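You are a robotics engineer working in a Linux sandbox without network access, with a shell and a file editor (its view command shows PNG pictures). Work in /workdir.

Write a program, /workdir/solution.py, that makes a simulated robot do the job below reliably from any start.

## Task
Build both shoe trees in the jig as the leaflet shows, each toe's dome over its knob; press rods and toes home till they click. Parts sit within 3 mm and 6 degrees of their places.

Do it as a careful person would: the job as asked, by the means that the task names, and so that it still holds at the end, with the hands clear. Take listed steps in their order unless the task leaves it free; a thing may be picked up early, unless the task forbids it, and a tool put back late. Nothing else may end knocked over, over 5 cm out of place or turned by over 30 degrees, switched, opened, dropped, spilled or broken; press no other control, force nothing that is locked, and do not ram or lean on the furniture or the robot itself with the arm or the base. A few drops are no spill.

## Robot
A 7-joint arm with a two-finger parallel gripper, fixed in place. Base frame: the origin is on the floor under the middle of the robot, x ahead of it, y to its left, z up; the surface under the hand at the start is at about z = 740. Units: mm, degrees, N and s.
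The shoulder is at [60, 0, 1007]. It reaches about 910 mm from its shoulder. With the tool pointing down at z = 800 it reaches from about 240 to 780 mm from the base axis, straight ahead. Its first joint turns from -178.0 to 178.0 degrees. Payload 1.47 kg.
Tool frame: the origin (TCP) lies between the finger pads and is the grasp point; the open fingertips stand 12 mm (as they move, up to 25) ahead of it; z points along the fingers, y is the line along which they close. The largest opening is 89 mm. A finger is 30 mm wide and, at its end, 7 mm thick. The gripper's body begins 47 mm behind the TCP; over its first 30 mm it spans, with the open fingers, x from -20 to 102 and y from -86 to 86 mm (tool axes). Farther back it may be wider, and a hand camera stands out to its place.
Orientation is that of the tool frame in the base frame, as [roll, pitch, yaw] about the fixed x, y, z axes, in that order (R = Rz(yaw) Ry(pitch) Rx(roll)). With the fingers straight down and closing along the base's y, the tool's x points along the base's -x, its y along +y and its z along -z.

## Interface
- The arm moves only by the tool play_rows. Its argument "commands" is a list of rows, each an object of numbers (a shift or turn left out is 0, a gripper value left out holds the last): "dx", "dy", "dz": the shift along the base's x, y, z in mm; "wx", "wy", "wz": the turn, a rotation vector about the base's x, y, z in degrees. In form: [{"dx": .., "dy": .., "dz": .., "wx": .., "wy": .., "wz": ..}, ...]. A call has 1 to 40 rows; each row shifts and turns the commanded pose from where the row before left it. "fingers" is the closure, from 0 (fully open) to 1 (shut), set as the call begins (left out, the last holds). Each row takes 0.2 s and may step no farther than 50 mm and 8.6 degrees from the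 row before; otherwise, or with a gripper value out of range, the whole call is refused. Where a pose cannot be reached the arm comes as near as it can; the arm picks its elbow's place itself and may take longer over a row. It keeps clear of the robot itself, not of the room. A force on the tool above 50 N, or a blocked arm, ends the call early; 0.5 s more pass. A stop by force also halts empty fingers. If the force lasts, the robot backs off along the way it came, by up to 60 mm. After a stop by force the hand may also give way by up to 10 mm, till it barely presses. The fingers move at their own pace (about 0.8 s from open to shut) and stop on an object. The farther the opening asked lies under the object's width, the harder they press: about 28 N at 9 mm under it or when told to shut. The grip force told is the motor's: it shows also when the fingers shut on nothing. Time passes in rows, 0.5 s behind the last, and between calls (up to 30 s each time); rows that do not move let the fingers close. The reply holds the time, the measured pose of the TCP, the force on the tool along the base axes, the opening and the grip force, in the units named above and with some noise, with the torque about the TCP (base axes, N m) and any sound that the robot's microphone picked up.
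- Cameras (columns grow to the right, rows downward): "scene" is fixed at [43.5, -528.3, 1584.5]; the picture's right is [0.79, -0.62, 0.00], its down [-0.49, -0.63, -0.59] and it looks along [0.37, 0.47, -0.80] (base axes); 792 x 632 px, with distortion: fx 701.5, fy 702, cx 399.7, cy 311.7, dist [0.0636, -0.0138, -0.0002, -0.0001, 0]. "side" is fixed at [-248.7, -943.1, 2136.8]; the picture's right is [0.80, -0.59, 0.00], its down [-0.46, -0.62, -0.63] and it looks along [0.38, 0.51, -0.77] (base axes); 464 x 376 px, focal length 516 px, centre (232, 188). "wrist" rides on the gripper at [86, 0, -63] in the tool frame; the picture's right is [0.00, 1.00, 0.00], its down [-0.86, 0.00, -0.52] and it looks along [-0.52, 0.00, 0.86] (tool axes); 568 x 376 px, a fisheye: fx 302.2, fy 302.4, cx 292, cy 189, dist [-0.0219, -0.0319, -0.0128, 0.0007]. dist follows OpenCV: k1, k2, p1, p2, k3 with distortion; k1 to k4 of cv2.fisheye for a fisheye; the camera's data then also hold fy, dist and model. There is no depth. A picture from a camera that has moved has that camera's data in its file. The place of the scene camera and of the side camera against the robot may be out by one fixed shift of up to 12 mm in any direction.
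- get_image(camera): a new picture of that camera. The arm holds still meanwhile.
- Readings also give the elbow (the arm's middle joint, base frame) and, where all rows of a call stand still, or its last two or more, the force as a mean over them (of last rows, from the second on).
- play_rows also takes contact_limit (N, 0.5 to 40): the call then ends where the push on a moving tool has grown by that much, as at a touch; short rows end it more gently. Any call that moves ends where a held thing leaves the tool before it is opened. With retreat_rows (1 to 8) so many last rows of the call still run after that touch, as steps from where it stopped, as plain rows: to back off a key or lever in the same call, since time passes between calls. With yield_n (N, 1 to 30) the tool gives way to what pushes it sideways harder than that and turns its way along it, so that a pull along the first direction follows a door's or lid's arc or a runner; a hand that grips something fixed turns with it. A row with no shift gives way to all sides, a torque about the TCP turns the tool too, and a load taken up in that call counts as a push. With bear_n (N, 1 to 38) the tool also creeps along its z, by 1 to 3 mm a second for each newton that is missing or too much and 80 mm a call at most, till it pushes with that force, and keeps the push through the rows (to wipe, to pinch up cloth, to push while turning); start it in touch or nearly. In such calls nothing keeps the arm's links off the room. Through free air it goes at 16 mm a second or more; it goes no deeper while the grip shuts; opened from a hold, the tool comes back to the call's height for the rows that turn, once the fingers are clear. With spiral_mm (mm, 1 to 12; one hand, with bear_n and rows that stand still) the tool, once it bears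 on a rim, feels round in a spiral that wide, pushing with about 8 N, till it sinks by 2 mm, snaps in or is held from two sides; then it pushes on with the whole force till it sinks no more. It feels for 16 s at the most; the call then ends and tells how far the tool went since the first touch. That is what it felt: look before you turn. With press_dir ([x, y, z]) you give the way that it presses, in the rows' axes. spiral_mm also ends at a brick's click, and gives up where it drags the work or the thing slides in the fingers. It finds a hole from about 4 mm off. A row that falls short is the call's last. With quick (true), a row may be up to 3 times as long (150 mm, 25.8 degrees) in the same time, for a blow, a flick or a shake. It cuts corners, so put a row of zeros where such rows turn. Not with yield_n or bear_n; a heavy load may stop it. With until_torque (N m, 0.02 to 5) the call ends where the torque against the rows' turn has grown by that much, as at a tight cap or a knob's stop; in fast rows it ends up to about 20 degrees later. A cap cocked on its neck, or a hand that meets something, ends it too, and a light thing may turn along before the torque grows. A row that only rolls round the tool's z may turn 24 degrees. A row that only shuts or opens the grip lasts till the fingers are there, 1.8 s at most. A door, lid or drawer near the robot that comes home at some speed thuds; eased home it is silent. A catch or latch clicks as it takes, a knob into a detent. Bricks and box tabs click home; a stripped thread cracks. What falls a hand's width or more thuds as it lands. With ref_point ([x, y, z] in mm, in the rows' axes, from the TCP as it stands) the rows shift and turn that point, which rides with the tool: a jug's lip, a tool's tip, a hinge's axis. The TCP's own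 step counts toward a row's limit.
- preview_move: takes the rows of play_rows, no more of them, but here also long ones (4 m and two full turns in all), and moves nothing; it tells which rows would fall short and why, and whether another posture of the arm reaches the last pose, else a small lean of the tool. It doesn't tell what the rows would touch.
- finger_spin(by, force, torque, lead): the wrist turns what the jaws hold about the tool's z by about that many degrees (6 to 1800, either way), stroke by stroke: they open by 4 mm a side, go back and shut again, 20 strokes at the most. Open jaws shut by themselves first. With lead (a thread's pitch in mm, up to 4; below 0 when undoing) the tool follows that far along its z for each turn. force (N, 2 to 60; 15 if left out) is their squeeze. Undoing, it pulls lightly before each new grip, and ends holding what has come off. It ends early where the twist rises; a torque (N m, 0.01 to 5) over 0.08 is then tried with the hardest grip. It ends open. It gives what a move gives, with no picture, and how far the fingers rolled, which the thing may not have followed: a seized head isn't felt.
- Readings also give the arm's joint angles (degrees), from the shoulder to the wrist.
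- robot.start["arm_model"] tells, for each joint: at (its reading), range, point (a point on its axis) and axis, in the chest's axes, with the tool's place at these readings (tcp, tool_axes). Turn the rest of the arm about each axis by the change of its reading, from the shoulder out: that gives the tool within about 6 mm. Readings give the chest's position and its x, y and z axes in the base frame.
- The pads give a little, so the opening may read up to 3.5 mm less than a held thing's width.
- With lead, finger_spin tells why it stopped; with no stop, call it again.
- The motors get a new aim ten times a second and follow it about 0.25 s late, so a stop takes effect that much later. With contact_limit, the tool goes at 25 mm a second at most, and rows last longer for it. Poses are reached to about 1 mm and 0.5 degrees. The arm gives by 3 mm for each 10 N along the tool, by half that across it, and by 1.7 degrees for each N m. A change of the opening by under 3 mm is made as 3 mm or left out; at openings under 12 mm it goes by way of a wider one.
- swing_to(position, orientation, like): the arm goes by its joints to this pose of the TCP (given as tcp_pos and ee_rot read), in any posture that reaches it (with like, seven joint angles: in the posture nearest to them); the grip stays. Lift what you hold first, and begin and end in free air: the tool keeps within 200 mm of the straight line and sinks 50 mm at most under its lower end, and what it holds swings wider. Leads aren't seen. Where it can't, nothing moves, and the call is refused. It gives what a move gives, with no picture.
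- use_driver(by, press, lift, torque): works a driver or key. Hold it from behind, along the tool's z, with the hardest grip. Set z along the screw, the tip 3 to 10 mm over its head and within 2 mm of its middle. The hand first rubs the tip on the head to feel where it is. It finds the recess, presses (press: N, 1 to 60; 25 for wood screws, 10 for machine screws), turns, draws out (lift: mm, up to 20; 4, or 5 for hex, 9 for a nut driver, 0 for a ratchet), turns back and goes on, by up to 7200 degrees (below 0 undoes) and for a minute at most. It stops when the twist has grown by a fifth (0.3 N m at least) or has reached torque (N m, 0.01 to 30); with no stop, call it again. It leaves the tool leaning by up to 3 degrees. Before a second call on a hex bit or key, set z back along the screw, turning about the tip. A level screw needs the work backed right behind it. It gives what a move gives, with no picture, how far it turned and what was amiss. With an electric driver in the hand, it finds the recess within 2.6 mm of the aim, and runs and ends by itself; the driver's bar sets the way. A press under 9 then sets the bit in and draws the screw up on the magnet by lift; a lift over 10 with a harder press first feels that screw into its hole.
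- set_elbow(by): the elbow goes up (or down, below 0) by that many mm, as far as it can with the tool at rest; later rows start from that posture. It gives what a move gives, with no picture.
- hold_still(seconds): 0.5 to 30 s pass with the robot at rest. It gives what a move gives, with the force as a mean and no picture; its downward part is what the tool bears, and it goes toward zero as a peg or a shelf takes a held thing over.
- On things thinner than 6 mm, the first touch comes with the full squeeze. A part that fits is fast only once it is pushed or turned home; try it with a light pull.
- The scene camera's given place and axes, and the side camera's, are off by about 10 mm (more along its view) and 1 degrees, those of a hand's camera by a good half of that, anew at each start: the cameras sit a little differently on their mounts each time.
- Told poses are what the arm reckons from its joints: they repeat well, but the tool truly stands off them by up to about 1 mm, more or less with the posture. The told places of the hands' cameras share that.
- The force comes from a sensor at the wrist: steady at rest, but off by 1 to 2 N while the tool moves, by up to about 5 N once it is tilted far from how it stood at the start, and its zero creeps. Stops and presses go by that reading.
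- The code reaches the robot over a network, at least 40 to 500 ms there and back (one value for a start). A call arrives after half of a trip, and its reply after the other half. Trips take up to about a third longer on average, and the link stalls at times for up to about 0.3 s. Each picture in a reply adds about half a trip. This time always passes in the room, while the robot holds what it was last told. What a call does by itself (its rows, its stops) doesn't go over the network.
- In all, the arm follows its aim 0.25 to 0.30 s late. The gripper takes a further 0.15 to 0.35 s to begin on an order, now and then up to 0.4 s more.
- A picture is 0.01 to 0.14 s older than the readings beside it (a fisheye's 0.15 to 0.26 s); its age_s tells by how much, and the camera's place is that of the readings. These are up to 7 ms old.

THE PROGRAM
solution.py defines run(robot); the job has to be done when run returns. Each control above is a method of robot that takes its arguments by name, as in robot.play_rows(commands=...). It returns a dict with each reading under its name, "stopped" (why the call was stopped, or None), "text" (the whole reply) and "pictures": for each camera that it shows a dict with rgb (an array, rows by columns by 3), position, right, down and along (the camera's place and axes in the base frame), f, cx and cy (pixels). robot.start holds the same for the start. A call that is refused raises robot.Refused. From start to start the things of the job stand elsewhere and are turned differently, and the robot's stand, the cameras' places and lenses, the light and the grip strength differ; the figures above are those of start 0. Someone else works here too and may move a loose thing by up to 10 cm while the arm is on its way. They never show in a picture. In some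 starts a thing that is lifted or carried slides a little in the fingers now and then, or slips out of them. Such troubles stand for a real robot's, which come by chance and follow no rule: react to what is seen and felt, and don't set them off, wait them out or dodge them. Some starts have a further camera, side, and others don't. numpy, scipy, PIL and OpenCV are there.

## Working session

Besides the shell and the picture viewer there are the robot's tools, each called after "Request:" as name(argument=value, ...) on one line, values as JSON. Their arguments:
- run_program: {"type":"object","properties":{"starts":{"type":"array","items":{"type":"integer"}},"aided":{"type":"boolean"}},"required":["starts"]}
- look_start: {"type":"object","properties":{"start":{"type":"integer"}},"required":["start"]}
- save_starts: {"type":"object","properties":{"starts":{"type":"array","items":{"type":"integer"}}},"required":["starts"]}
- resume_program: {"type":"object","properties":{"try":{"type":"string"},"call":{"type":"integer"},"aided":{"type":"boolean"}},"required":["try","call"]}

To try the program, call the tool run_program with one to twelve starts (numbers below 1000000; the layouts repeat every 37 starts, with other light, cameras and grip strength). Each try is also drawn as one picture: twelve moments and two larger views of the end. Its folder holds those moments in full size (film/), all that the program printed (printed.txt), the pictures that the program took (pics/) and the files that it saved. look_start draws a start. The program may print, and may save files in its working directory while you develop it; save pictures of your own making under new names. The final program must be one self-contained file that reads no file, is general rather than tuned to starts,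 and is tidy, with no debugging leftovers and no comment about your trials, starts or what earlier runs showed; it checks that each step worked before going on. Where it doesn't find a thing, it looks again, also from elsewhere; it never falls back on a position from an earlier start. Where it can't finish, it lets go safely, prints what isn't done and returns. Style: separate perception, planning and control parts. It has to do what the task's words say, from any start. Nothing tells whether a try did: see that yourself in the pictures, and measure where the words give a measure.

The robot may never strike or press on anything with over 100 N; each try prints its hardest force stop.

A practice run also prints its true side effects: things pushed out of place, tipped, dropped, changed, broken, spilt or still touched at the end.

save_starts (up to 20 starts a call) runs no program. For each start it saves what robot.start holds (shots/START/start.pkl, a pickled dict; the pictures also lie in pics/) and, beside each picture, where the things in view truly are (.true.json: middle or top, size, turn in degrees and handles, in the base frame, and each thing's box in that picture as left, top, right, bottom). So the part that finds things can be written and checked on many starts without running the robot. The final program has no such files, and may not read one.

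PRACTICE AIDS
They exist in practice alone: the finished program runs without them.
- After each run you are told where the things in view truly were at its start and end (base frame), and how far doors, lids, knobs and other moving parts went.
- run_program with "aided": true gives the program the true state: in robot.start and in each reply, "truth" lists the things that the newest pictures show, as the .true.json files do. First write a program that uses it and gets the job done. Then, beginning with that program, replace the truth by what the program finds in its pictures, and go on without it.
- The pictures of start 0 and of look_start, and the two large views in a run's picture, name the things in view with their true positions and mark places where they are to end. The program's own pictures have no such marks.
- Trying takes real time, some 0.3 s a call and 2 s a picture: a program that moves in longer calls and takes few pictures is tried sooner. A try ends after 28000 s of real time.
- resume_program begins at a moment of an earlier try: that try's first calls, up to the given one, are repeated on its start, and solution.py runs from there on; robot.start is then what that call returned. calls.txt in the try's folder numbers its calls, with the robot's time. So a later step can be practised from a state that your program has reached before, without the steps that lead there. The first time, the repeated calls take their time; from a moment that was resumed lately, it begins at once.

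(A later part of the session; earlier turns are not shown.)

```bash
cd /workdir && cat src/d_plan.py
```

```text
# ======================================================================================
# Planning
# ======================================================================================

class ArmModel:
    """The arm's kinematics, for many postures at once, with the elbow kept on top."""

    def __init__(self, start):
        model = start['arm_model']
        chest = frame(np.array(start['chest axes']).T, start['chest position'])
        self.zero = np.array(model['at'])
        self.points = apply(chest, model['point'])
        self.axes = unit(np.array(model['axis']) @ chest[:3, :3].T)
        self.crosses = np.cross(np.eye(3), self.axes[:, None])
        self.tool = chest @ frame(Rotation.from_matrix(np.array(model['tool_axes']).T).as_matrix(), model['tcp'])
        self.shoulder = self.points[0]
        # Well inside the joints' ranges, short of the mast at the stand's back left, and of a stretched elbow.
        self.low, self.high = (np.array(model['range']) + (12, -12)).T
        self.high[0] = 100.0
        self.low[3], self.high[3] = 36.0, 168.0
        self.low[4], self.high[4] = -125.0, 125.0

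    def forward(self, joints):
        """The tool's poses, and a point on and the direction of each joint's axis."""
        angles = np.radians(np.atleast_2d(joints) - self.zero)[..., None, None]
        turns = np.eye(3) + np.sin(angles) * self.crosses + (1 - np.cos(angles)) * (self.crosses @ self.crosses)
        link = np.tile(np.eye(4), (len(angles), 1, 1))
        points, axes = np.empty((2, len(angles), 7, 3))
        for k in range(7):
            points[:, k], axes[:, k] = link[:, :3, :3] @ self.points[k] + link[:, :3, 3], link[:, :3, :3] @ self.axes[k]
            link[:, :3, :3] = link[:, :3, :3] @ turns[:, k]
            link[:, :3, 3] = points[:, k] - link[:, :3, :3] @ self.points[k]
        return link @ self.tool, points, axes

    def solve_near(self, poses, near):
        """Joint angles for the poses, next to the given ones; not a number where there are none."""
        joints, found = np.array(near, float), np.full((len(poses), 7), np.nan)
        joints[:, 2] = 0.0
        wrists = poses[:, :3, 3] - 247 * poses[:, :3, 2] - self.shoulder
        open_ = np.flatnonzero((np.linalg.norm(wrists, axis=1) < 725) & ~np.isnan(joints[:, 0]))
        for _ in range(25):
            if not len(open_):
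                break
            reached, points, axes = self.forward(joints[open_])
            twist = Rotation.from_matrix(poses[open_, :3, :3] @ reached[:, :3, :3].swapaxes(1, 2)).as_rotvec()
            error = np.c_[(poses[open_] - reached)[:, :3, 3] / 300, twist]
            there = np.abs(error).max(1) < 5e-4
            found[open_[there]] = joints[open_[there]]
            slopes = np.concatenate([np.cross(axes, reached[:, None, :3, 3] - points) / 300, axes], 2)
            slopes[:, 2] = 0
            damped = slopes.swapaxes(1, 2) @ slopes + 1e-4 * np.eye(6)
            steps = (slopes @ np.linalg.solve(damped, error[..., None]))[..., 0]
            joints[open_] += np.degrees(steps) / np.maximum(1.0, 2 * np.abs(steps).max(1, keepdims=True))
            joints[:, 3] = np.maximum(joints[:, 3], self.low[3] - 5)
            open_ = open_[~there]
        found[:, 6] = wrap(found[:, 6])
        found[np.any((found < self.low) | (found > self.high), axis=1)] = np.nan
        return found

    def solve(self, poses):
        """Joint angles for the poses; not a number where they are out of reach."""
        bearings = heading((poses[:, :3, 3] - 247 * poses[:, :3, 2] - self.shoulder).T)
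        found = np.full((len(poses), 7), np.nan)
        for twist, bend in ((0, 60), (0, -30)):
            open_ = np.isnan(found[:, 0])
            near = np.tile([0.0, 20, 0, 110, twist, bend, 0], (open_.sum(), 1))
            near[:, 0] = bearings[open_]
            rest = self.forward(near)[0][:, :3, :3].swapaxes(1, 2) @ poses[open_, :3, :3]
            near[:, 6] = np.degrees(np.arctan2(rest[:, 1, 0] - rest[:, 0, 1], rest[:, 0, 0] + rest[:, 1, 1]))
            found[open_] = self.solve_near(poses[open_], near)
        return found

    def forearm(self, joints):
        """The centres of balls of 48 mm radius that fill the arm from elbow to wrist; both bulge to one side."""
        _, points, axes = self.forward(joints)
        elbow, wrist, hinge, along, across = points[:, 3], points[:, 4], axes[:, 3], axes[:, 4], axes[:, 5]
        centres = [wrist - back * along for back in range(0, 271, 45)]
        centres += [wrist - back * along - out * across
                    for back, out in ((0, 35), (0, 66), (45, 66), (90, 52), (130, 25))]
        centres += [wrist - 265 * along - 60 * hinge, elbow - 80 * hinge, elbow, points[:, 6] - 97 * axes[:, 6]]
        return np.stack(centres, 1)

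    @staticmethod
    def strain(joints):
        """A cost for postures near the mast, a joint's end, a stretched elbow or a straight wrist."""
        _, _, _, elbow, twist, bend, roll = np.abs(joints).T
        excess = ((joints[:, 0] - 92) / 8, (roll - 120) / 30, (55 - elbow) / 15, (elbow - 152) / 15,
                  (20 - bend) / 8, (twist - 80) / 30)
        return np.maximum(excess, 0).sum(0)


def finger_balls(opening):
    """Balls (x, y, z, radius) in the tool frame that fill the fingers."""
    tip, inner = fingertip(opening), opening / 2
    balls = []
    for side in (-1, 1):
        balls += [(x, side * (inner + 3.5), tip - 2.0, 2.0) for x in (-13.5, 13.5)]
        balls += [(x, side * (inner + 3.5), tip - z, 3.5) for x in (-12, -4, 4, 12) for z in (3.5, 12)]
        balls += [(x, side * (inner + 6.5), tip - z, 6.5) for x in (-9, 0, 9) for z in (22, 32)]
    return np.array(balls)


def body_balls(opening):
    """Likewise for the fingers' links, the gripper's body, the camera and the wrist."""
    tip, inner = fingertip(opening), opening / 2
    balls = [(0, 0, -135, 45), (0, 0, -175, 48), (0, 0, -215, 46), (0, 0, -260, 50), (88, 0, -68, 21), (60, 0, -98, 14)]
    for side in (-1, 1):
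        balls += [(x, side * (inner + 11), tip - 45, 9) for x in (-7, 7)]
        balls += [(0, side * (inner + 28), tip - 60, 13), (0, side * (inner / 2 + 40), -80, 14)]
        balls += [(0, side * 50, -165, 14), (0, side * 9, -67, 20), (0, side * 28, -67, 20), (0, side * 22, -100, 30)]
        balls += [(-50, side * 12, z, 19) for z in (-88, -120)]
    return np.array(balls, float)


def hand_balls(opening):
    return np.vstack([finger_balls(opening), body_balls(opening)])


def balls_of(shape, pose):
    """Balls that fill a shape at a pose."""
    low, high = shape.points.min(0), shape.points.max(0)
    radius = min(9.0, (high - low).min() / 2)
    lines = [np.linspace(a + radius, b - radius, int((b - a - radius) / 14) + 1) for a, b in zip(low, high)]
    centres = np.array(list(itertools.product(*lines)))
    return np.c_[apply(pose, centres), np.full(len(centres), radius)]


class Obstacles:
    """The boxes of things, which the hand and what it holds keep clear of."""

    def __init__(self, things):
        self.boxes = [(pose, half[thing.shape.round:]) for thing in things for pose, half in thing.boxes]

    def gaps(self, centres, radii):
        """For each set of balls, the least room to a box, up to 30 mm."""
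        least = np.full(len(centres), 30.0)
        middles = centres.mean(1)
        sizes = (np.linalg.norm(centres - middles[:, None], axis=2) + radii).max(1, initial=0)
        for pose, half in self.boxes:
            near = box_distance(middles, pose, half) < sizes + 30
            least[near] = np.minimum(least[near], (box_distance(centres[near], pose, half) - radii).min(1))
        return least

    def room(self, poses, balls):
        """For each pose of the tool, the room between balls in its frame and the boxes."""
        return self.gaps(balls[:, :3] @ poses[:, :3, :3].swapaxes(1, 2) + poses[:, None, :3, 3], balls[:, 3])

    def forearm_room(self, arm, joints):
        """Likewise for the forearm in each posture, less an allowance for the elbow, which wanders."""
        centres = arm.forearm(joints)
        return np.minimum(self.gaps(centres, 48.0 + 14), centres[..., 2].min(1) - 48 - 14 - TABLE_Z)


def lowest(poses, balls):
    """For each pose of the tool, the height of the lowest point of balls in its frame."""
    return (poses[:, 2, :3] @ balls[:, :3].T - balls[:, 3]).min(1) + poses[:, 2, 3]


def box_distance(points, pose, half):
    """How far points lie outside a box; with only two half sizes, outside a cylinder."""
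    local = np.abs((points - pose[:3, 3]) @ pose[:3, :3])
    excess = (local if len(half) == 3 else np.stack([np.hypot(local[..., 0], local[..., 1]), local[..., 2]], -1)) - half
    return np.linalg.norm(np.maximum(excess, 0), axis=-1) + np.minimum(excess.max(-1), 0)


ROOM = 22.0                    # the hand passes things at this distance


class Router:
    """Finds ways through free air."""

    def __init__(self, arm):
        self.arm = arm

    def raised(self, joints, height):
        """A posture with the tool turned alike but lifted to a height, drawn in or out as far as reach demands."""
        pose = self.arm.forward(joints)[0][0]
        if pose[2, 3] >= height:
            return joints
        inward = unit((self.arm.shoulder - pose[:3, 3]) * (1, 1, 0))
        poses = np.array([moved(pose, (height - pose[2, 3]) * Z + pull * inward)
                          for pull in (0, 20, 45, 80, 130, -40, -90)])
        found = self.arm.solve_near(poses, [joints] * len(poses))
        found = found[np.abs(found[:, 6] - joints[6]) < 90]
        return found[0] if len(found) else joints

    def skimming(self, start, goal, obstacles, balls, point, height):
        """Postures that take a point of the tool's frame straight across the table, as low as things allow."""
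        shares = np.linspace(0, 1, 81)[:, None]
        postures = start + shares * (goal - start)
        poses = self.arm.forward(postures)[0]
        path = poses[:, :3, :3] @ point + poses[:, :3, 3]
        poses[:, :3, 3] += (path[0] + shares * (path[-1] - path[0])) * (1, 1, 0) - path
        levels = TABLE_Z + height + 1 - lowest(poses, balls)
        for _ in range(60):
            levels += 6 * (obstacles.room(poses + np.multiply.outer(levels, shift(z=1) - np.eye(4)), balls) < ROOM + 5)
        levels[[0, -1]] = np.maximum(levels[[0, -1]], path[[0, -1], 2])
        levels = np.minimum(np.maximum.accumulate(levels), np.maximum.accumulate(levels[::-1])[::-1])
        levels = (levels - 2 * max(distance(path[0, :2], path[-1, :2]), 100) * np.abs(shares - shares.T)).max(1)
        order = np.r_[[0] * 20, range(len(poses)), [-1] * 20]
        poses = poses[order]
        poses[:, 2, 3] += np.pad(levels, 20, 'linear_ramp', end_values=path[[0, -1], 2])
        return self.arm.solve_near(poses, postures[order])

    def is_clear(self, way, obstacles, balls, height):
        """Whether a way has room all along, and this height over the table; near its ends, no less than at them."""
        poses = self.arm.forward(way)[0]
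        for room in ((lowest(poses, balls) - TABLE_Z) * ROOM / height, obstacles.room(poses, balls),
                     obstacles.forearm_room(self.arm, way) + 10):
            needed = [room[end] - 2 + np.linalg.norm(poses[:, :3, 3] - poses[end, :3, 3], axis=1) / 10
                      for end in (0, -1)]
            if room[-1] < 0 or np.any(room < np.minimum(ROOM, np.minimum(*needed))):
                return False
        return True

    def route(self, start, goal, obstacles, balls, carried=None):
        """Postures along the lowest clear way from one posture to another; None if there is none.

        A carried thing, given by its centre in the tool frame, goes straight and low, so that it cannot fall far.
        """
        over_table = 88 if carried is None else 55
        if not self.is_clear(goal[None], obstacles, balls, over_table):
            return None
        if carried is not None:
            way = self.skimming(start, goal, obstacles, balls, carried, over_table)
            if np.all(np.abs(np.diff(way, axis=0)) < 8) and self.is_clear(way, obstacles, balls, over_table):
                return way
        heights = (750, 820, 850, 880, 915, 955, 1000, 1050, 1110, 1190, 1280)
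        leaving, arriving = ({height: self.raised(end, height) for height in heights} for end in (start, goal))
        overhead = np.array([(start[0] + goal[0]) / 2, -5, 0, 95, 0, 85, (start[6] + goal[6]) / 2])
        pairs = sorted(itertools.product(heights, heights), key=lambda pair: sum(pair) + 0.3 * max(pair))
        tried = set()
        for detour, (first, last) in itertools.product(([], [overhead]), pairs):
            stations = np.array([start, leaving[first], *detour, arriving[last], goal])
            if stations.tobytes() not in tried:
                tried.add(stations.tobytes())
                way = np.vstack([np.linspace(a, b, 2 + int(np.abs(a - b).max() / 1.5))
                                 for a, b in zip(stations, stations[1:])])
                if self.is_clear(way, obstacles, balls, over_table):
                    return way
        return None


def tool_down(yaw, lean=0.0):
    """The tool pointing down with its camera towards the yaw, and leaning its fingers that way by so much."""
    return turn(Z, yaw) @ turn(Y, -lean) @ turn(X, 180)


def looking_at(target, yaw, lean, range_):
    """The tool's pose that has a point in the middle of the hand camera's picture."""
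    tool = tool_down(yaw, lean)
    return moved(tool, target - apply(tool @ MOUNT, (0, 0, range_)))


# ---- Grips, and how to get a thing from one pose to another with them ----------------

BACK_OFF = 75.0                # the hand comes and goes along its fingers, from this far back
REGRASP_COST = 3.0
LAST_RESORT = 50.0             # the cost of a move after which no way on is foreseen


@dataclass
class Grip:
    pose: np.ndarray           # the tool in the thing's frame
    width: float               # of the thing between the pads
    opening: float             # of the fingers as they come and go
    cost: float
    fits: bool = True          # whether the thing may be built in with this grip, or only handled


def grips_at(point, closing, leans, width, opening, depth, cost=0.0, aside=0.0, fits=True, both_ways=True):
    """Grips that have a point of the thing so deep between the pads, and so far aside towards their leading corner.

    The pads close along the heading given; with no lean the fingers point along the thing's -z.
    """
    grips = []
    for yaw, lean in itertools.product((closing + 90, closing - 90)[:1 + both_ways], leans):
        tool = moved(tool_down(yaw, lean), point) @ shift(aside * np.sign(lean), 0, depth - fingertip(width))
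        grips.append(Grip(tool, width, opening, cost + min(abs(lean), 45) / 40 * fits, fits))
    return grips


def end_grips(length, depth):
    """Grips on both ends of a short round part, to get it away from a wall that it lies along."""
    across, = grips_at((0, 0, 0), 0, [0], length, length + 12, depth, both_ways=False)
< truncated lines 288-340 >
... either_side(lean), 16, opening, depth, lean / 40, aside, both_ways=False)
    return {shape: [grip for grip in grips if leaves_room(shape, grip)]
            for shape, grips in ((HEEL, heel), (TOE, toe), (ROD, rod), (SPRING, spring), (FERRULE, ferrule))}


GRIPS = make_grips()


def alike_poses(shape, pose):
    """The poses in which a shape fills the same place."""
    if not shape.round:
        return pose[None]
    across = np.cross(pose[:3, 2], Z)
    if np.linalg.norm(across) > 0.5:
        pose = pose @ turn(Z, heading(across @ pose[:3, :3]))
    return np.array([pose @ turn(X, flip) @ turn(Z, spin) for flip in (0, 180) for spin in range(0, 360, 15)])


@dataclass
class Transfer:
    """The next move for a thing: the tool's pose that takes it, the grip, and whether that grip can build it in."""
    tool: np.ndarray
    grip: Grip
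    final: bool
    cost: float


@dataclass
class Drag:
    """A pull along the table: the tool's pose to begin in, and the fingers' opening.

    The fingertips rake the thing along from behind, or else press on its top. Where they are to follow a wall,
    they first feel for it with a sidestep, about half way along which it stands.
    """
    tool: np.ndarray
    opening: float
    pull: np.ndarray
    raking: bool
    sidestep: np.ndarray = field(default_factory=lambda: np.zeros(3))


def shoves(rod, wall, half):
    """The ways to push a rod that lies along a box end-on, till it is past the box."""
    offset, axis = rod.centre - wall[:3, 3], rod.pose[:3, 2]
    k, gap = np.abs(axis @ wall[:3, :3]).argmax(), box_distance(rod.centre, wall, half)
    along = wall[:3, k]
    if len(half) == 3 and abs(axis @ along) > 0.97 and abs(offset @ along) < half[k] and gap < 15:
        out = unit((offset - (offset @ along) * along) * (1, 1, 0))
        for ahead, facing, lean in itertools.product((along, -along), (along, -along), (10, 20, 30, 40, 48)):
            tip = rod.centre - (ROD_LENGTH / 2 + 22) * ahead + (17 - gap) * out + (lean / 9 - 2) * Z
            tool = moved(turn(np.cross(Z, out), lean) @ tool_down(heading(facing)), tip) @ shift(z=-fingertip(0))
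            yield Drag(tool, 0, (half[k] + ROD_LENGTH / 2 + 10 - offset @ ahead) * ahead, True, -15 * out)


def rakes(thing, pull):
    """The ways to rake a thing along: the fingertips stand just behind it, and lower than its top."""
    back, opening = -unit(pull), 0 if thing.shape.round else 24
    faces, balls = ConvexHull(np.vstack(thing.solids)).equations, hand_balls(opening)
    level = max(thing.level + 1.5, thing.top_over(thing.centre)[2] - (50 if thing.shape.round else 16))
    for along, lean in itertools.product((0, -25, 25) if thing.shape is ROD else (0,), (0, 20, 35, 50, 60)):
        point = np.r_[(thing.centre + along * thing.pose[:3, 2])[:2], level]
        tool = moved(tool_down(heading(back), lean), point) @ shift(14, 0, -fingertip(opening))
        for gap in np.arange(6, 120, 1.5):
            outside = (apply(moved(tool, gap * back), balls[:, :3]) @ faces[:, :3].T + faces[:, 3]).max(1)
            if (outside - balls[:, 3]).min() > 3:
                yield Drag(moved(tool, gap * back), opening, pull - 6 * back, True)
                break


def presses(thing, pull):
    """The ways to take a thing along by pressing on its top, too far back to tip it; none if it would roll."""
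    back, axis = -unit(pull), thing.pose[:3, 2]
    if thing.shape.round and abs(axis[2]) < 0.7 and abs(back @ axis) < 0.5:
        return
    behind_middle = min(1.3 * (thing.centre[2] - thing.level), 0.5 * ((thing.solids[0] - thing.centre) @ back).max())
    stances = (0, 0), (0, 14), (20, 14), (35, 14), (50, 14), (60, 14)
    for along in (0, -25, 25, -45, 45) if thing.shape is ROD else (0,):
        point = thing.top_over(thing.centre + along * axis + behind_middle * back)
        for yaw, (lean, aside) in itertools.product(range(0, 360, 15), stances):
            tool = moved(tool_down(heading(back) + yaw, lean), point) @ shift(aside, 0, -fingertip(0))
            yield Drag(tool, 0, pull, False)


class Planner:
    """Chooses grips, and places to put a thing down for a new grip, among the things as they stand."""

    def __init__(self, arm, obstacles, table, failed):
        """The last are poses of the tool that have not worked out, and are to be avoided."""
        self.arm, self.obstacles, self.table, self.failed = arm, obstacles, table, failed

    def tool_costs(self, tools, width, opening, rise):
        """What it costs to take or leave a thing with the tool at each pose; infinite where it cannot be done."""
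        costs = np.full(len(tools), np.inf)
        fingers, body = np.vstack([finger_balls(width), finger_balls(opening)]), body_balls(opening)
        left = np.flatnonzero((tools[:, 2, 2] < 0.1) & (lowest(tools, fingers) > TABLE_Z + 0.9)
                              & (lowest(tools, body) > TABLE_Z + 8))
        joints = self.arm.solve(tools[left])
        backed, lifted = tools[left] @ shift(z=-BACK_OFF), shift(z=rise) @ tools[left]
        postures = np.array([joints, self.arm.solve_near(backed, joints), self.arm.solve_near(lifted, joints)])
        reached = np.all(np.abs(postures - joints) < 45, axis=(0, 2))
        left, postures = left[reached], postures[:, reached]
        strain = np.max([self.arm.strain(joints) for joints in postures], axis=0)
        room = np.min([self.obstacles.forearm_room(self.arm, joints) for joints in postures], axis=0)
        for way in ([tools[left] @ shift(z=-back) for back in np.linspace(0, BACK_OFF, 4)]
                    + [shift(z=up) @ tools[left] for up in (rise / 2, rise)]):
            room = np.minimum.reduce([room, self.obstacles.room(way, fingers), self.obstacles.room(way, body) - 3])
        tightness = np.interp(np.minimum(room, lowest(tools[left], body) - TABLE_Z - 5), (1, 2, 12), (4, 2, 0))
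        costs[left] = np.where(room > 0.9, strain + tightness + (1 + tools[left, 2, 2]), np.inf)
        for tool in self.failed:
            turned_alike = np.abs((tools * tool)[:, :3, 1:3].sum(1)).min(1) > 0.88
            costs += 3 * (turned_alike & (np.linalg.norm((tools - tool)[:, :3, 3], axis=1) < 25))
        return costs

    def grip_costs(self, poses, grips, rise):
        """The same for a thing at each pose (rows) and each grip (columns)."""
        costs = np.empty((len(poses), len(grips)))
        for size in {(grip.width, grip.opening) for grip in grips}:
            columns = [k for k, grip in enumerate(grips) if (grip.width, grip.opening) == size]
            tools = poses[:, None] @ np.array([grips[k].pose for k in columns])
            costs[:, columns] = self.tool_costs(tools.reshape(-1, 4, 4), *size, rise).reshape(len(poses), -1)
        return costs

    def free_spots(self, shape, near, count=8):
        """Open places on the table within easy reach, each with a cost for the way there and the table's edge."""
        grid = np.mgrid[-700:701:25, -700:701:25].reshape(2, -1).T
        spots = np.c_[grid + self.arm.shoulder[:2], np.full(len(grid), TABLE_Z + 10)]
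        reach = np.linalg.norm(grid, axis=1)
        edge = np.array([inside_by(self.table, spot) for spot in spots])
        room = np.min([box_distance(spots, *box) for box in self.obstacles.boxes], axis=0)
        costs = (np.maximum(0, 200 - edge) / 45) ** 2 + np.linalg.norm((spots - near)[:, :2], axis=1) / 200
        merit = np.minimum(room, 140) - np.abs(reach - 520) / 4 - 15 * costs
        merit[(room < shape.radius + 10) | (edge < shape.radius + 15) | (reach < 330) | (reach > 700)] = -np.inf
        chosen = []
        while len(chosen) < count and np.isfinite(merit.max()):
            chosen.append((spots[merit.argmax()], costs[merit.argmax()]))
            merit[np.linalg.norm(spots - chosen[-1][0], axis=1) < 70] = -np.inf
        return chosen

    def places(self, shape, near, rests, yaw_step):
        """Poses for a thing at the open places, and their costs."""
        ways = [(rest, yaw) for rest in rests for yaw in range(0, shape.turn_range(rest), yaw_step)]
        choices = list(itertools.product(self.free_spots(shape, near), ways))
        return ([shape.resting(rest, *spot[:2], yaw) for (spot, _), (rest, yaw) in choices],
                np.array([cost + shape.steady.get(rest, 10) for (_, cost), (rest, _) in choices]))

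    def fitting_costs(self, shape, goal, rise):
        grips = GRIPS[shape]
        costs = self.grip_costs(alike_poses(shape, goal), grips, rise).min(0)
        return np.where([grip.fits for grip in grips], costs, np.inf)

    def stopovers(self, shape, near, fitting):
        """Poses to put a thing down in, the cost of finishing from each, and that of finishing with each grip."""
        poses, reaching = self.places(shape, near, shape.steady, 20)
        if not poses:
            return poses, reaching, fitting
        alike = np.array([alike_poses(shape, pose) for pose in poses])
        costs = self.grip_costs(alike.reshape(-1, 4, 4), GRIPS[shape], 30).reshape(*alike.shape[:2], -1).min(1)
        own, holding = np.array([grip.cost for grip in GRIPS[shape]]), fitting
        for _ in range(3):
            standing = (costs + own + holding).min(1) + REGRASP_COST + reaching
            holding = np.minimum(fitting, (costs + standing[:, None]).min(0))
        return poses, standing, holding

    def transfer(self, thing, lift, goal, rise):
        """The best way to take up a thing that is to go to the goal; None if there is none."""
        grips, poses = GRIPS[thing.shape], alike_poses(thing.shape, thing.pose)
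        taking = self.grip_costs(poses, grips, lift) + [grip.cost for grip in grips]
        fitting = holding = self.fitting_costs(thing.shape, goal, rise)
        if (taking + fitting).min() > taking.min() + REGRASP_COST:
            holding = np.minimum(self.stopovers(thing.shape, thing.centre, fitting)[2], LAST_RESORT)
        costs = taking + holding
        pose, grip = np.unravel_index(costs.argmin(), costs.shape)
        if np.isinf(costs[pose, grip]):
            return None
        return Transfer(poses[pose] @ grips[grip].pose, grips[grip], holding[grip] == fitting[grip], costs[pose, grip])

    def leaving(self, shape, held, grip, poses, rise):
        """For a thing held at a pose in the tool frame: the cost of leaving it at each pose, and the tool's pose."""
        tools = np.array([alike_poses(shape, pose) for pose in poses]) @ inverse(held)
        costs = self.tool_costs(tools.reshape(-1, 4, 4), grip.width, grip.opening, rise).reshape(len(poses), -1)
        return costs.min(1), tools[np.arange(len(poses)), costs.argmin(1)]

    def setting_down(self, shape, held, grip, poses, costs):
        """The tool's pose that leaves a held thing at the best of the poses, which have their own costs; or None."""
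        if not poses:
            return None
        efforts, tools = self.leaving(shape, held, grip, [moved(pose, 4 * Z) for pose in poses], 30)
        costs = efforts + np.minimum(costs, LAST_RESORT)
        return moved(tools[costs.argmin()], -4 * Z) if np.isfinite(costs.min()) else None

    def stopover(self, shape, held, grip, near, goal, rise):
        """The same where the thing is to be taken on to the goal with a new grip."""
        poses, costs, _ = self.stopovers(shape, near, self.fitting_costs(shape, goal, rise))
        return self.setting_down(shape, held, grip, poses, costs)

    def parking(self, shape, held, grip, near):
        """The same where it only has to be got rid of."""
        poses, costs = self.places(shape, near, shape.rests if shape.round else shape.steady, 30)
        return self.setting_down(shape, held, grip, poses, costs)

    def pressing(self, point, tool):
        """The pose, turned little from the tool's, in which the shut fingertips rest on a point; or None."""
        tools = np.array([moved(tool_down(yaw, lean), point) @ shift(z=-fingertip(0))
                          for yaw in range(0, 360, 15) for lean in (0, 8)])
        costs = self.tool_costs(tools, 0, 0, 20)
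        costs += [np.linalg.norm(rotation_between(tool, other)) / 90 for other in tools]
        costs[1::2] += 2
        return tools[costs.argmin()] if np.isfinite(costs.min()) else None

    def has_way(self, thing, pull):
        """Whether a thing can be pulled so without meeting another, or coming near the table's edge."""
        way = np.array([moved(thing.pose, share * pull) for share in np.linspace(0, 1, 7)])
        room = self.obstacles.room(way, balls_of(thing.shape, np.eye(4)))
        return room.min() >= min(room[0] - 1, 3) and inside_by(self.table, thing.centre + pull) > 70

    def pulls(self, thing):
        """The shifts along the table that bring a thing into the open and into easy reach, the best first."""
        shape, axis = thing.shape, thing.pose[:3, 2]
        yaws = heading(axis) + np.arange(0, 360, 90 if shape.round and abs(axis[2]) < 0.7 else 20)
        pulls = np.array([length * turn(Z, yaw)[:3, 0] for length in (30, 50, 80, 120) for yaw in yaws])
        ends = np.array([moved(thing.pose, pull) for pull in pulls])
        costs = np.array([self.grip_costs(alike_poses(shape, end)[::3], GRIPS[shape], 30).min() for end in ends])
        costs = np.minimum(costs, 12) + np.abs(np.linalg.norm(pulls, axis=1) - 50) / 60
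        costs -= self.obstacles.room(ends, balls_of(shape, np.eye(4))) / 10
        costs += [np.maximum(0, distance(thing.centre + pull, self.arm.shoulder) - 720) / 30 for pull in pulls]
        return [pull for pull in pulls[np.argsort(costs)] if self.has_way(thing, pull)]

    def drag_costs(self, drags):
        """What each of some drags costs, which differ only in the tool's pose."""
        if not drags:
            return []
        tools, opening, pull = np.array([drag.tool for drag in drags]), drags[0].opening, drags[0].pull
        way = drags[0].sidestep / 2 + np.linspace(0 * pull, pull, 3 + int(np.linalg.norm(pull) / 70))
        return list(3 * np.mean([self.tool_costs(shift(*at) @ tools, opening, opening, 20) for at in way], axis=0))

    def dragging(self, thing):
        """The best way to pull a thing that cannot be gripped where it is into the open; None if there is none."""
        shoving = [shove for box in self.obstacles.boxes * (thing.shape is ROD) for shove in shoves(thing, *box)
                   if self.has_way(thing, shove.pull)]
        costs = [self.drag_costs([shove])[0] + np.linalg.norm(shove.pull) / 25 for shove in shoving]
        if np.isfinite(min(costs, default=np.inf)):
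            return shoving[np.argmin(costs)]
        for pull in self.pulls(thing):
            raking, pressing = list(rakes(thing, pull)), list(presses(thing, pull))
            costs = self.drag_costs(raking) + [cost + 6 for cost in self.drag_costs(pressing)]
            if np.isfinite(min(costs, default=np.inf)):
                return (raking + pressing)[np.argmin(costs)]
        return None
```

```bash
cd /workdir && cat src/e_control.py && sed -n 1,300p src/f_job.py
```

```text
# ======================================================================================
# Control
# ======================================================================================

class Trouble(Exception):
    """A step did not go as planned, and may be tried again."""


class Stuck(Exception):
    """The job cannot go on."""


STILL = np.zeros(6)


def step_between(start, end):
    return np.r_[(end - start)[:3, 3], rotation_between(start, end)]


def stepped(pose, step):
    return moved(turned_about(pose, pose[:3, 3], step[3:]), step[:3])


class Hand:
    """Moves the robot, and keeps its latest readings and the pose that it was last sent to."""

    def __init__(self, robot):
        self.robot = robot
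        self.mount_error = np.eye(4)
        self.clicks = 0
        self.gripped_at = None     # the opening at which a thing was gripped, for as long as it stays put
        self._read(robot.start)

    def _read(self, reply, aim=None):
        """Takes in a reply. The aim is what the rows add up to, where that is known."""
        self.reply, self.time = reply, reply['t']
        self.pose = frame(Rotation.from_euler('xyz', reply['ee_rot'], degrees=True).as_matrix(), reply['tcp_pos'])
        self.joints = np.array(reply['joint angles'])
        self.opening = reply['gripper_width']
        self.force = np.array(reply['ft_force'])
        self.clicks += 'snap' in str(reply.get('heard'))
        lost = 'left the tool' in str(reply.get('stopped'))
        if self.gripped_at and (lost or abs(self.opening - self.gripped_at) > 2.5):
            self.gripped_at = None
        if aim is None or distance(aim[:3, 3], self.pose[:3, 3]) > 15:
            self.aim, self._readings = self.pose, 1
        else:
            self.aim = aim
        return reply

    def rows(self, steps, **options):
        """Plays steps (shift and rotation vector each), in as many calls as it takes; tells why it stopped."""
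        for first in range(0, len(steps), 40):
            batch = steps[first:first + 40]
            rows = [dict(zip(('dx', 'dy', 'dz', 'wx', 'wy', 'wz'), map(float, step))) for step in batch]
            reply = self.robot.play_rows(commands=rows, **options)
            as_told = not reply['stopped'] and not {'bear_n', 'yield_n'} & set(options)
            self._read(reply, functools.reduce(stepped, batch, self.aim) if as_told else None)
            if reply['stopped']:
                break
        return self.reply['stopped']

    def follow(self, poses, stride=40.0, swing=7.5, **options):
        """Goes along closely spaced poses, easing in and out; the stride and the swing are a row's most."""
        poses = [self.aim, *poses]
        steps = [step_between(a, b) for a, b in zip(poses, poses[1:])]
        effort = np.cumsum([0] + [max(np.linalg.norm(s[:3]) / stride, np.linalg.norm(s[3:]) / swing) + 1e-6
                                  for s in steps])
        pace = np.ones(int(np.ceil(effort[-1])) + 1)
        pace[[0, -1]] = 0.5
        stations = [self.aim]
        for at in np.cumsum(pace) / pace.sum() * effort[-1]:
            k = min(np.searchsorted(effort, at), len(steps)) - 1
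            stations.append(stepped(poses[k], steps[k] * (at - effort[k]) / (effort[k + 1] - effort[k])))
        return self.rows([step_between(a, b) for a, b in zip(stations, stations[1:])] + [STILL], **options)

    def line(self, pose, stride=20.0, **options):
        return self.follow([pose], stride, **options)

    def trust_reading(self):
        """After a move through free air, the measured pose tells of the aim, give or take the joints' play."""
        self._readings = min(self._readings + 1, 5) if distance(self.aim[:3, 3], self.pose[:3, 3]) < 1.8 else 1
        self.aim = stepped(self.aim, step_between(self.aim, self.pose) / self._readings)

    def feel(self, pose, stride, limit=4.0):
        """Goes straight to a pose, or as far as a touch; tells whether it was stopped."""
        return bool(self.line(pose, stride, contact_limit=limit))

    def press(self, force, depth):
        """Pushes straight down, till a click, the force or the depth, and eases off.

        The arm bends aside under load, so each step also takes the tool back to the line that it began on.
        """
        start, aim, clicks = self.pose, self.aim, self.clicks
        for _ in range(40):
            if self.clicks > clicks or self.force[2] > force or start[2, 3] - self.pose[2, 3] > depth:
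                break
            step = 0.8 * step_between(self.pose, start)
            step[2] = -np.clip((force + 1 - self.force[2]) / 3, 0.5, 1.8)
            if self.rows([step]):
                break
        self.line(moved(aim, (self.pose[2, 3] - start[2, 3]) * Z), 3)

    def set_opening(self, opening):
        self.gripped_at = None
        self.rows([STILL] * 3, fingers=float(np.clip(1 - opening / WIDE_OPEN, 0, 1)))

    def grip(self, width):
        """Shuts the fingers; tells whether they stop on something of this width."""
        self.set_opening(0)
        if -5 < self.opening - width < 3:
            self.gripped_at = self.opening
        return bool(self.gripped_at)

    def is_empty(self):
        """Whether fingers that were told to shut have nothing between them, once they have had the time."""
        if not self.gripped_at:
            self.rows([STILL] * 6)
        return self.opening < 2.5

    def swing(self, pose, joints):
        """Goes by the joints into a posture; tells whether the robot found a way there."""
        try:
            self._read(self.robot.swing_to(position=pose[:3, 3].tolist(), orientation=roll_pitch_yaw(pose),
                                           like=joints.tolist()))
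        except self.robot.Refused:
            return False
        return not self.reply['stopped']

    def picture(self, camera='wrist'):
        data = self.robot.get_image(camera=camera)['pictures'][camera]
        return Picture(data, self.pose, self.opening, self.mount_error) if camera == 'wrist' else Picture(data)


# ======================================================================================
# The job
# ======================================================================================

@dataclass
class Part:
    """How a kind of part is built in."""
    shape: Shape
    count: int
    height: float              # of its place, over the jig's origin for a heel and else over the heel's
    lift: float                # so far up it is clear of where it stood
    entry: float               # so far over its place it meets what it goes into
    slack: tuple               # how far it may shift along, and turn about, the tool's axes in the fingers
    top: tuple = None          # where it is pressed home, if it clicks


PARTS = {part.shape: part for part in (        # in the leaflet's order
    Part(HEEL, 2, PLATE_HEIGHT + HEEL_HEIGHT, 30, 34.5, (4, 1.5, 5, 2, 6, 3)),
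    Part(ROD, 4, 29.0, 35, 25.5, (0.3, 1, 0.3, 0.5, 0.3, 0.01), (0, 0, ROD_LENGTH / 2)),
    Part(SPRING, 4, SPRING_LENGTH / 2, 50, 83.5, (0.3, 1, 0.3, 0.5, 0.3, 0.01)),
    Part(FERRULE, 4, SPRING_LENGTH + FERRULE_LENGTH / 2, 25, 38.5, (0.3, 1, 0.3, 0.5, 0.3, 0.01)),
    Part(TOE, 2, SPRING_LENGTH + FERRULE_LENGTH, 30, 26.5, (4, 1.5, 5, 2, 6, 3), (0, -9, 126)))}
HOVER = 12.0                   # a part is looked at from this far over its entry
REACH = 950.0                  # nothing farther from the shoulder can be one of the job's things
PATIENCE = 900.0               # seconds for one part
SAG = 25.0                     # a part that has slipped may hang this much farther out of the fingers

# Where to try in turn for a part's place: offsets along the pads, where a part can slide, and across them.
SEARCH = [(0, 0), (0, 0), (2, 0), (-2, 0), (4, 0), (-4, 0), (0, 2), (0, -2), (6, 0), (-6, 0), (8, 0), (-8, 0),
          (2.5, 2), (-2.5, -2), (2.5, -2), (-2.5, 2)]


@dataclass
class Load:
    """What the hand holds."""
    shape: Shape
    grip: Grip
    pose: np.ndarray           # in the tool frame


class Scout:
    """Takes the hand through free air, looks with its camera, and keeps track of what stands where."""

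    def __init__(self, robot):
        self.hand = Hand(robot)
        self.arm = ArmModel(robot.start)
        self.router = Router(self.arm)
        self.things = [Thing(PEDESTAL, shift(*self.arm.shoulder), 'fixed')]
        self.table = self.jig = self.load = None
        self.failed, self.doubted = [], []

    def known(self, shape, *wheres):
        return [thing for thing in self.things if thing.shape is shape and (not wheres or thing.where in wheres)]

    def others(self, without=None):
        return [thing for thing in self.things if thing is not without]

    def missing(self, shape):
        count = PARTS[shape].count if shape in PARTS else 1
        return count - len(self.known(shape)) - (self.load is not None and self.load.shape is shape)

    def planner(self, without=None):
        return Planner(self.arm, Obstacles(self.others(without)), self.table, self.failed)

    def straighten_arm(self):
        """Brings the elbow back on top, from where it has wandered."""
        joints = self.hand.joints
        if abs(joints[2]) > 12 or joints[0] > self.arm.high[0]:
            upright = self.arm.solve_near(self.hand.pose[None], [joints + joints[2] * np.eye(7)[0]])[0]
            if not np.isnan(upright[0]):
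                self.hand.swing(self.hand.pose, upright)

    def travel(self, pose):
        """Goes to a pose through free air."""
        hand, load, balls, carried = self.hand, self.load, hand_balls(self.hand.opening), None
        if load:
            sags = (0,) if hand.gripped_at else (0, SAG)
            balls = np.vstack([balls] + [balls_of(load.shape, shift(z=sag) @ load.pose) for sag in sags])
            carried = apply(load.pose, load.shape.centre)
        else:
            self.straighten_arm()
        goal, obstacles = self.arm.solve(pose[None])[0], Obstacles(self.things)
        way = None if np.isnan(goal[0]) else self.router.route(hand.joints, goal, obstacles, balls, carried)
        if way is None:
            raise Trouble('there is no clear way')
        stopped = hand.follow([*self.arm.forward(way[1:-1])[0], pose], 30.0 if load else 40.0)
        if not stopped and 2 < distance(hand.pose[:3, 3], pose[:3, 3]) < 15:
            hand.trust_reading()
            stopped = hand.feel(pose, 5)
        hand.trust_reading()
        if stopped or distance(hand.pose[:3, 3], pose[:3, 3]) > 4:
            slipped = load and not hand.gripped_at
            raise Trouble('it slipped in the fingers' if slipped else 'the arm was held up on its way')

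    def views(self, poses, count=None):
        """Pictures from so many of the poses as can be reached with room to spare."""
        pictures = []
        for pose in poses:
            if len(pictures) != count and Obstacles(self.things).room(pose[None], hand_balls(WIDE_OPEN))[0] > 15:
                with contextlib.suppress(Trouble):
                    self.travel(pose)
                    if self.hand.opening < WIDE_OPEN - 10:
                        self.hand.set_opening(WIDE_OPEN)
                    pictures.append(self.hand.picture())
        return pictures

    def views_of(self, point, range_, count):
        """Pictures of a point from several sides."""
        away = heading(point - self.arm.shoulder)
        angles = itertools.product((0, 60, -60, 120, -120), (15, 35, 50))
        poses = {}
        for yaw, lean in angles:
            pose = looking_at(point, away + yaw, lean, range_)
            if yaw not in poses and not np.isnan(self.arm.solve(pose[None])[0, 0]):
                poses[yaw] = pose
        return self.views(poses.values(), count)

    def sweep(self, yaw, ahead):
        """Pictures of the whole table, along a line so far ahead of the jig."""
        away = heading(-self.jig.pose[:, 1])
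        return self.views([looking_at(apply(self.jig.pose, (x, -ahead, 0)), away + yaw, 30, 440)
                           for x in range(-400, 401, 200)])

    def start_posture(self, pose):
        """Goes from the posture that the arm came in to one with the elbow on top."""
        joints = self.hand.joints
        upright = np.array([[joints[0], 3, joints[2], 85, 0, 90, joints[6]],
                            [joints[0] + joints[2], 3, 0, 85, 0, 90, joints[6] / 2]])
        if not self.hand.swing(pose, self.arm.solve(pose[None])[0]):
            for posture, tool in zip(upright, self.arm.forward(upright)[0]):
                self.hand.swing(tool, posture)

    def sight_jig(self):
        """Roughly finds the jig, with the fixed cameras or else by looking all round; ends over it."""
        def best_of(pictures):
            found = [find for find in map(find_jig, pictures) if find and find[1].support > 0.4]
            return max(found, key=lambda find: find[1].edges)[0] if found else None

        hand, shoulder = self.hand, self.arm.shoulder
        hand.line(moved(hand.pose, (1130 - hand.pose[2, 3]) * Z), 40)
        fixed = [camera for camera in hand.robot.start['pictures'] if camera != 'wrist']
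        jig = best_of([Picture(hand.robot.start['pictures'][camera]) for camera in fixed])
        away = heading(hand.pose[:3, 3] - shoulder if jig is None else -jig[:, 1])
        spots = [(*apply(shift(*shoulder) @ turn(Z, away + yaw), (500, 0, 0))[:2], TABLE_Z)
                 for yaw in (0, 45, -45, 90, -90)]
        self.start_posture(looking_at(spots[0] if jig is None else jig[:3, 3], away, 30, 440))
        for spot in spots:
            if jig is None:
                jig = best_of(self.views_of(np.array(spot), 440, 1) + [hand.picture(camera) for camera in fixed])
        if jig is None:
            raise Stuck('the jig was not found')
        self.jig = Thing(JIG, jig, 'fixed')

    def calibrate(self, pictures):
        self.hand.mount_error, self.jig.pose, fit = calibrate(pictures, self.jig.pose, self.hand.mount_error)
        if fit.support < 0.5:
            raise Stuck('the jig was not made out')
        for picture in pictures:
            picture.correct(self.hand.mount_error)

    def survey(self):
        """Finds everything on the table, and how the hand's camera sits."""
        self.sight_jig()
        self.things.append(self.jig)
        wide = self.sweep(0, 0)
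        self.calibrate(wide)
        self.table = find_table(wide)
        if self.table is None:
            raise Stuck('the table was not made out')
        self.take_stock(wide)
        self.find_missing()
        away = heading(-self.jig.pose[:, 1])
        close = self.views([looking_at(apply(self.jig.pose, 25 * Z), away + yaw, lean, 240)
                            for yaw, lean in ((-125, 0), (-65, 10), (0, 30), (0, 0), (65, 10), (125, 0))])
        self.calibrate(wide + close)
        for leaflet in self.known(LEAFLET):
            leaflet.pose = refine_leaflet(wide + close, leaflet.pose)
        for thing in self.things:
            if thing.where == 'loose' and self.confirm(thing, wide + close, support=0.75) is False:
                self.forget(thing)
        self.take_stock(wide + close)
        self.find_missing()

    def confirm(self, thing, pictures, spreads=None, reaches=(8, 4, 2), edges=12, support=0.55):
        """Improves a thing's pose by the pictures; tells whether it is there, or None if too few of its edges show."""
        views = [picture for picture in pictures if picture.has_view_of(thing.centre)]
        if not views:
            return None
        shape, others = thing.shape, self.others(thing)
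        pose, fit = refine(views, shape, thing.pose, spreads or shape.freedom(thing.pose), reaches, others)
        if not spreads and fit.support < 0.85:
            settled = shape.settled(thing.pose, thing.level)
            anew = refine(views, shape, settled, shape.freedom(thing.pose), (14, *reaches), others)
            pose, fit = anew if anew[1].support > fit.support else (pose, fit)
        if fit.sought < edges:
            return None
        if fit.support < support:
            return False
        for other in self.things:
            if thing.shape is RACK and other.where == 'racked':
                other.pose = pose @ inverse(thing.pose) @ other.pose
        thing.pose = pose
        return True

    def forget(self, thing):
        self.things = [other for other in self.others(thing) if thing.shape is not RACK or other.where != 'racked']

    def doubt(self, thing):
        """Forgets a thing that a close look does not show; the next search passes over what looks like it there."""
        self.forget(thing)
        self.doubted.append(thing)
        raise Trouble('it is not where it was')

    def take_in(self, found):
        for thing in found:
            doubted = any(other.shape is thing.shape and distance(other.centre, thing.centre) < 6
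                          for other in self.doubted)
            new = not any(overlap(thing, other) for other in self.known(thing.shape))
            if self.missing(thing.shape) and new and not doubted and distance(thing.centre, self.arm.shoulder) < REACH:
                self.things.append(thing)

    def take_stock(self, pictures):
        """Adds the missing things that the pictures show; gives the loose parts among them."""
        before = list(self.things)
        leaflet = find_leaflet(pictures, self.jig.pose) if self.missing(LEAFLET) else None
        if leaflet is not None:
            self.things.append(Thing(LEAFLET, leaflet, 'fixed'))
        new_rack = find_rack(pictures, self.things[1:], self.table) if self.missing(RACK) else None
        if new_rack:
            self.things.append(new_rack)
        racks = self.known(RACK)
        for rack, shape in itertools.product(racks, filter(self.missing, (ROD, SPRING))):
            likely = sorted(racked(shape, rack.pose), key=lambda thing: -presence(pictures, thing))
            self.take_in(thing for thing in likely if new_rack or self.is_seen(thing, pictures))
        for shapes in ([HEEL, TOE], [FERRULE]) + ([ROD], [SPRING]) * len(racks):
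            if any(map(self.missing, shapes)):
                supports = [*racks, self.jig] if shapes[0].round and self.known(HEEL, 'built in') else []
                self.take_in(find_things(pictures, shapes, self.things[1:], self.table, supports))
        return [thing for thing in self.things
                if thing not in before and thing.where == 'loose' and thing.shape in PARTS]

    def is_seen(self, thing, pictures, support=0.62):
        """Whether the pictures show both the colour and the edges of a thing where it may be."""
        spreads = (1, 1, 2, 0.5, 0.5, 0.01 if thing.shape.round else 2)
        return (presence(pictures, thing) > 0.15
                and bool(self.confirm(thing, pictures, spreads, (5, 3, 2), support=support)))

    def look_closer(self, thing, lenient):
        """Checks a new find from close by, and replaces it by what shows there."""
        close = self.views_of(thing.centre, 170 + thing.shape.radius, 3)
        if len(close) < 2:
            return
        self.forget(thing)
        for other in self.take_stock(close):
            if distance(other.centre, thing.centre) > 60:
                self.forget(other)
        if all(distance(other.centre, thing.centre) > 60 for other in self.known(thing.shape, 'loose', 'racked')):
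            kept = self.missing(thing.shape) and (lenient or self.is_seen(thing, close, 0.75))
            (self.things if kept else self.doubted).append(thing)

    def search(self, pictures, lenient):
        """Forgets the loose things that the pictures show to be gone, and takes in the missing ones that they show."""
        for thing in self.things:
            if thing.where == 'loose' and self.confirm(thing, pictures) is False:
                self.forget(thing)
        for _ in range(3):
            for thing in self.take_stock(pictures):
                self.look_closer(thing, lenient)

    def find_missing(self, near=None):
        """Looks again, first near a point and then all over the table, till nothing is missing."""
        looks = [functools.partial(self.sweep, yaw, ahead) for yaw, ahead in ((0, 60), (45, -60), (-45, 0))]
        if near is not None:
            looks.insert(0, functools.partial(self.views_of, np.r_[near[:2], TABLE_Z], 300, 2))
        for look in looks:
            if any(map(self.missing, (LEAFLET, RACK, *PARTS))):
                if look is looks[-1]:
                    self.doubted.clear()
                self.search(look(), look is looks[-1])


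class Handler(Scout):
    """Takes things up and puts them down."""

    def load_pose(self):
        return self.hand.pose @ self.load.pose

    def inspect(self):
        """Sees how the load sits in the fingers; gives the picture, with the load blanked out."""
        hand, load = self.hand, self.load
        picture = hand.picture()
        near, far = (refine([picture], load.shape, self.load_pose(), PARTS[load.shape].slack, reaches, axes=hand.pose)
                     for reaches in ((4, 2), (14, 8, 4, 2)))
        pose, fit = far if far[1].support > max(0.7, near[1].support + 0.05) else near
        if fit.support > 0.6:
            load.pose = inverse(hand.pose) @ pose
        elif load.grip.fits and not load.shape.round:
            hand.gripped_at = None
```

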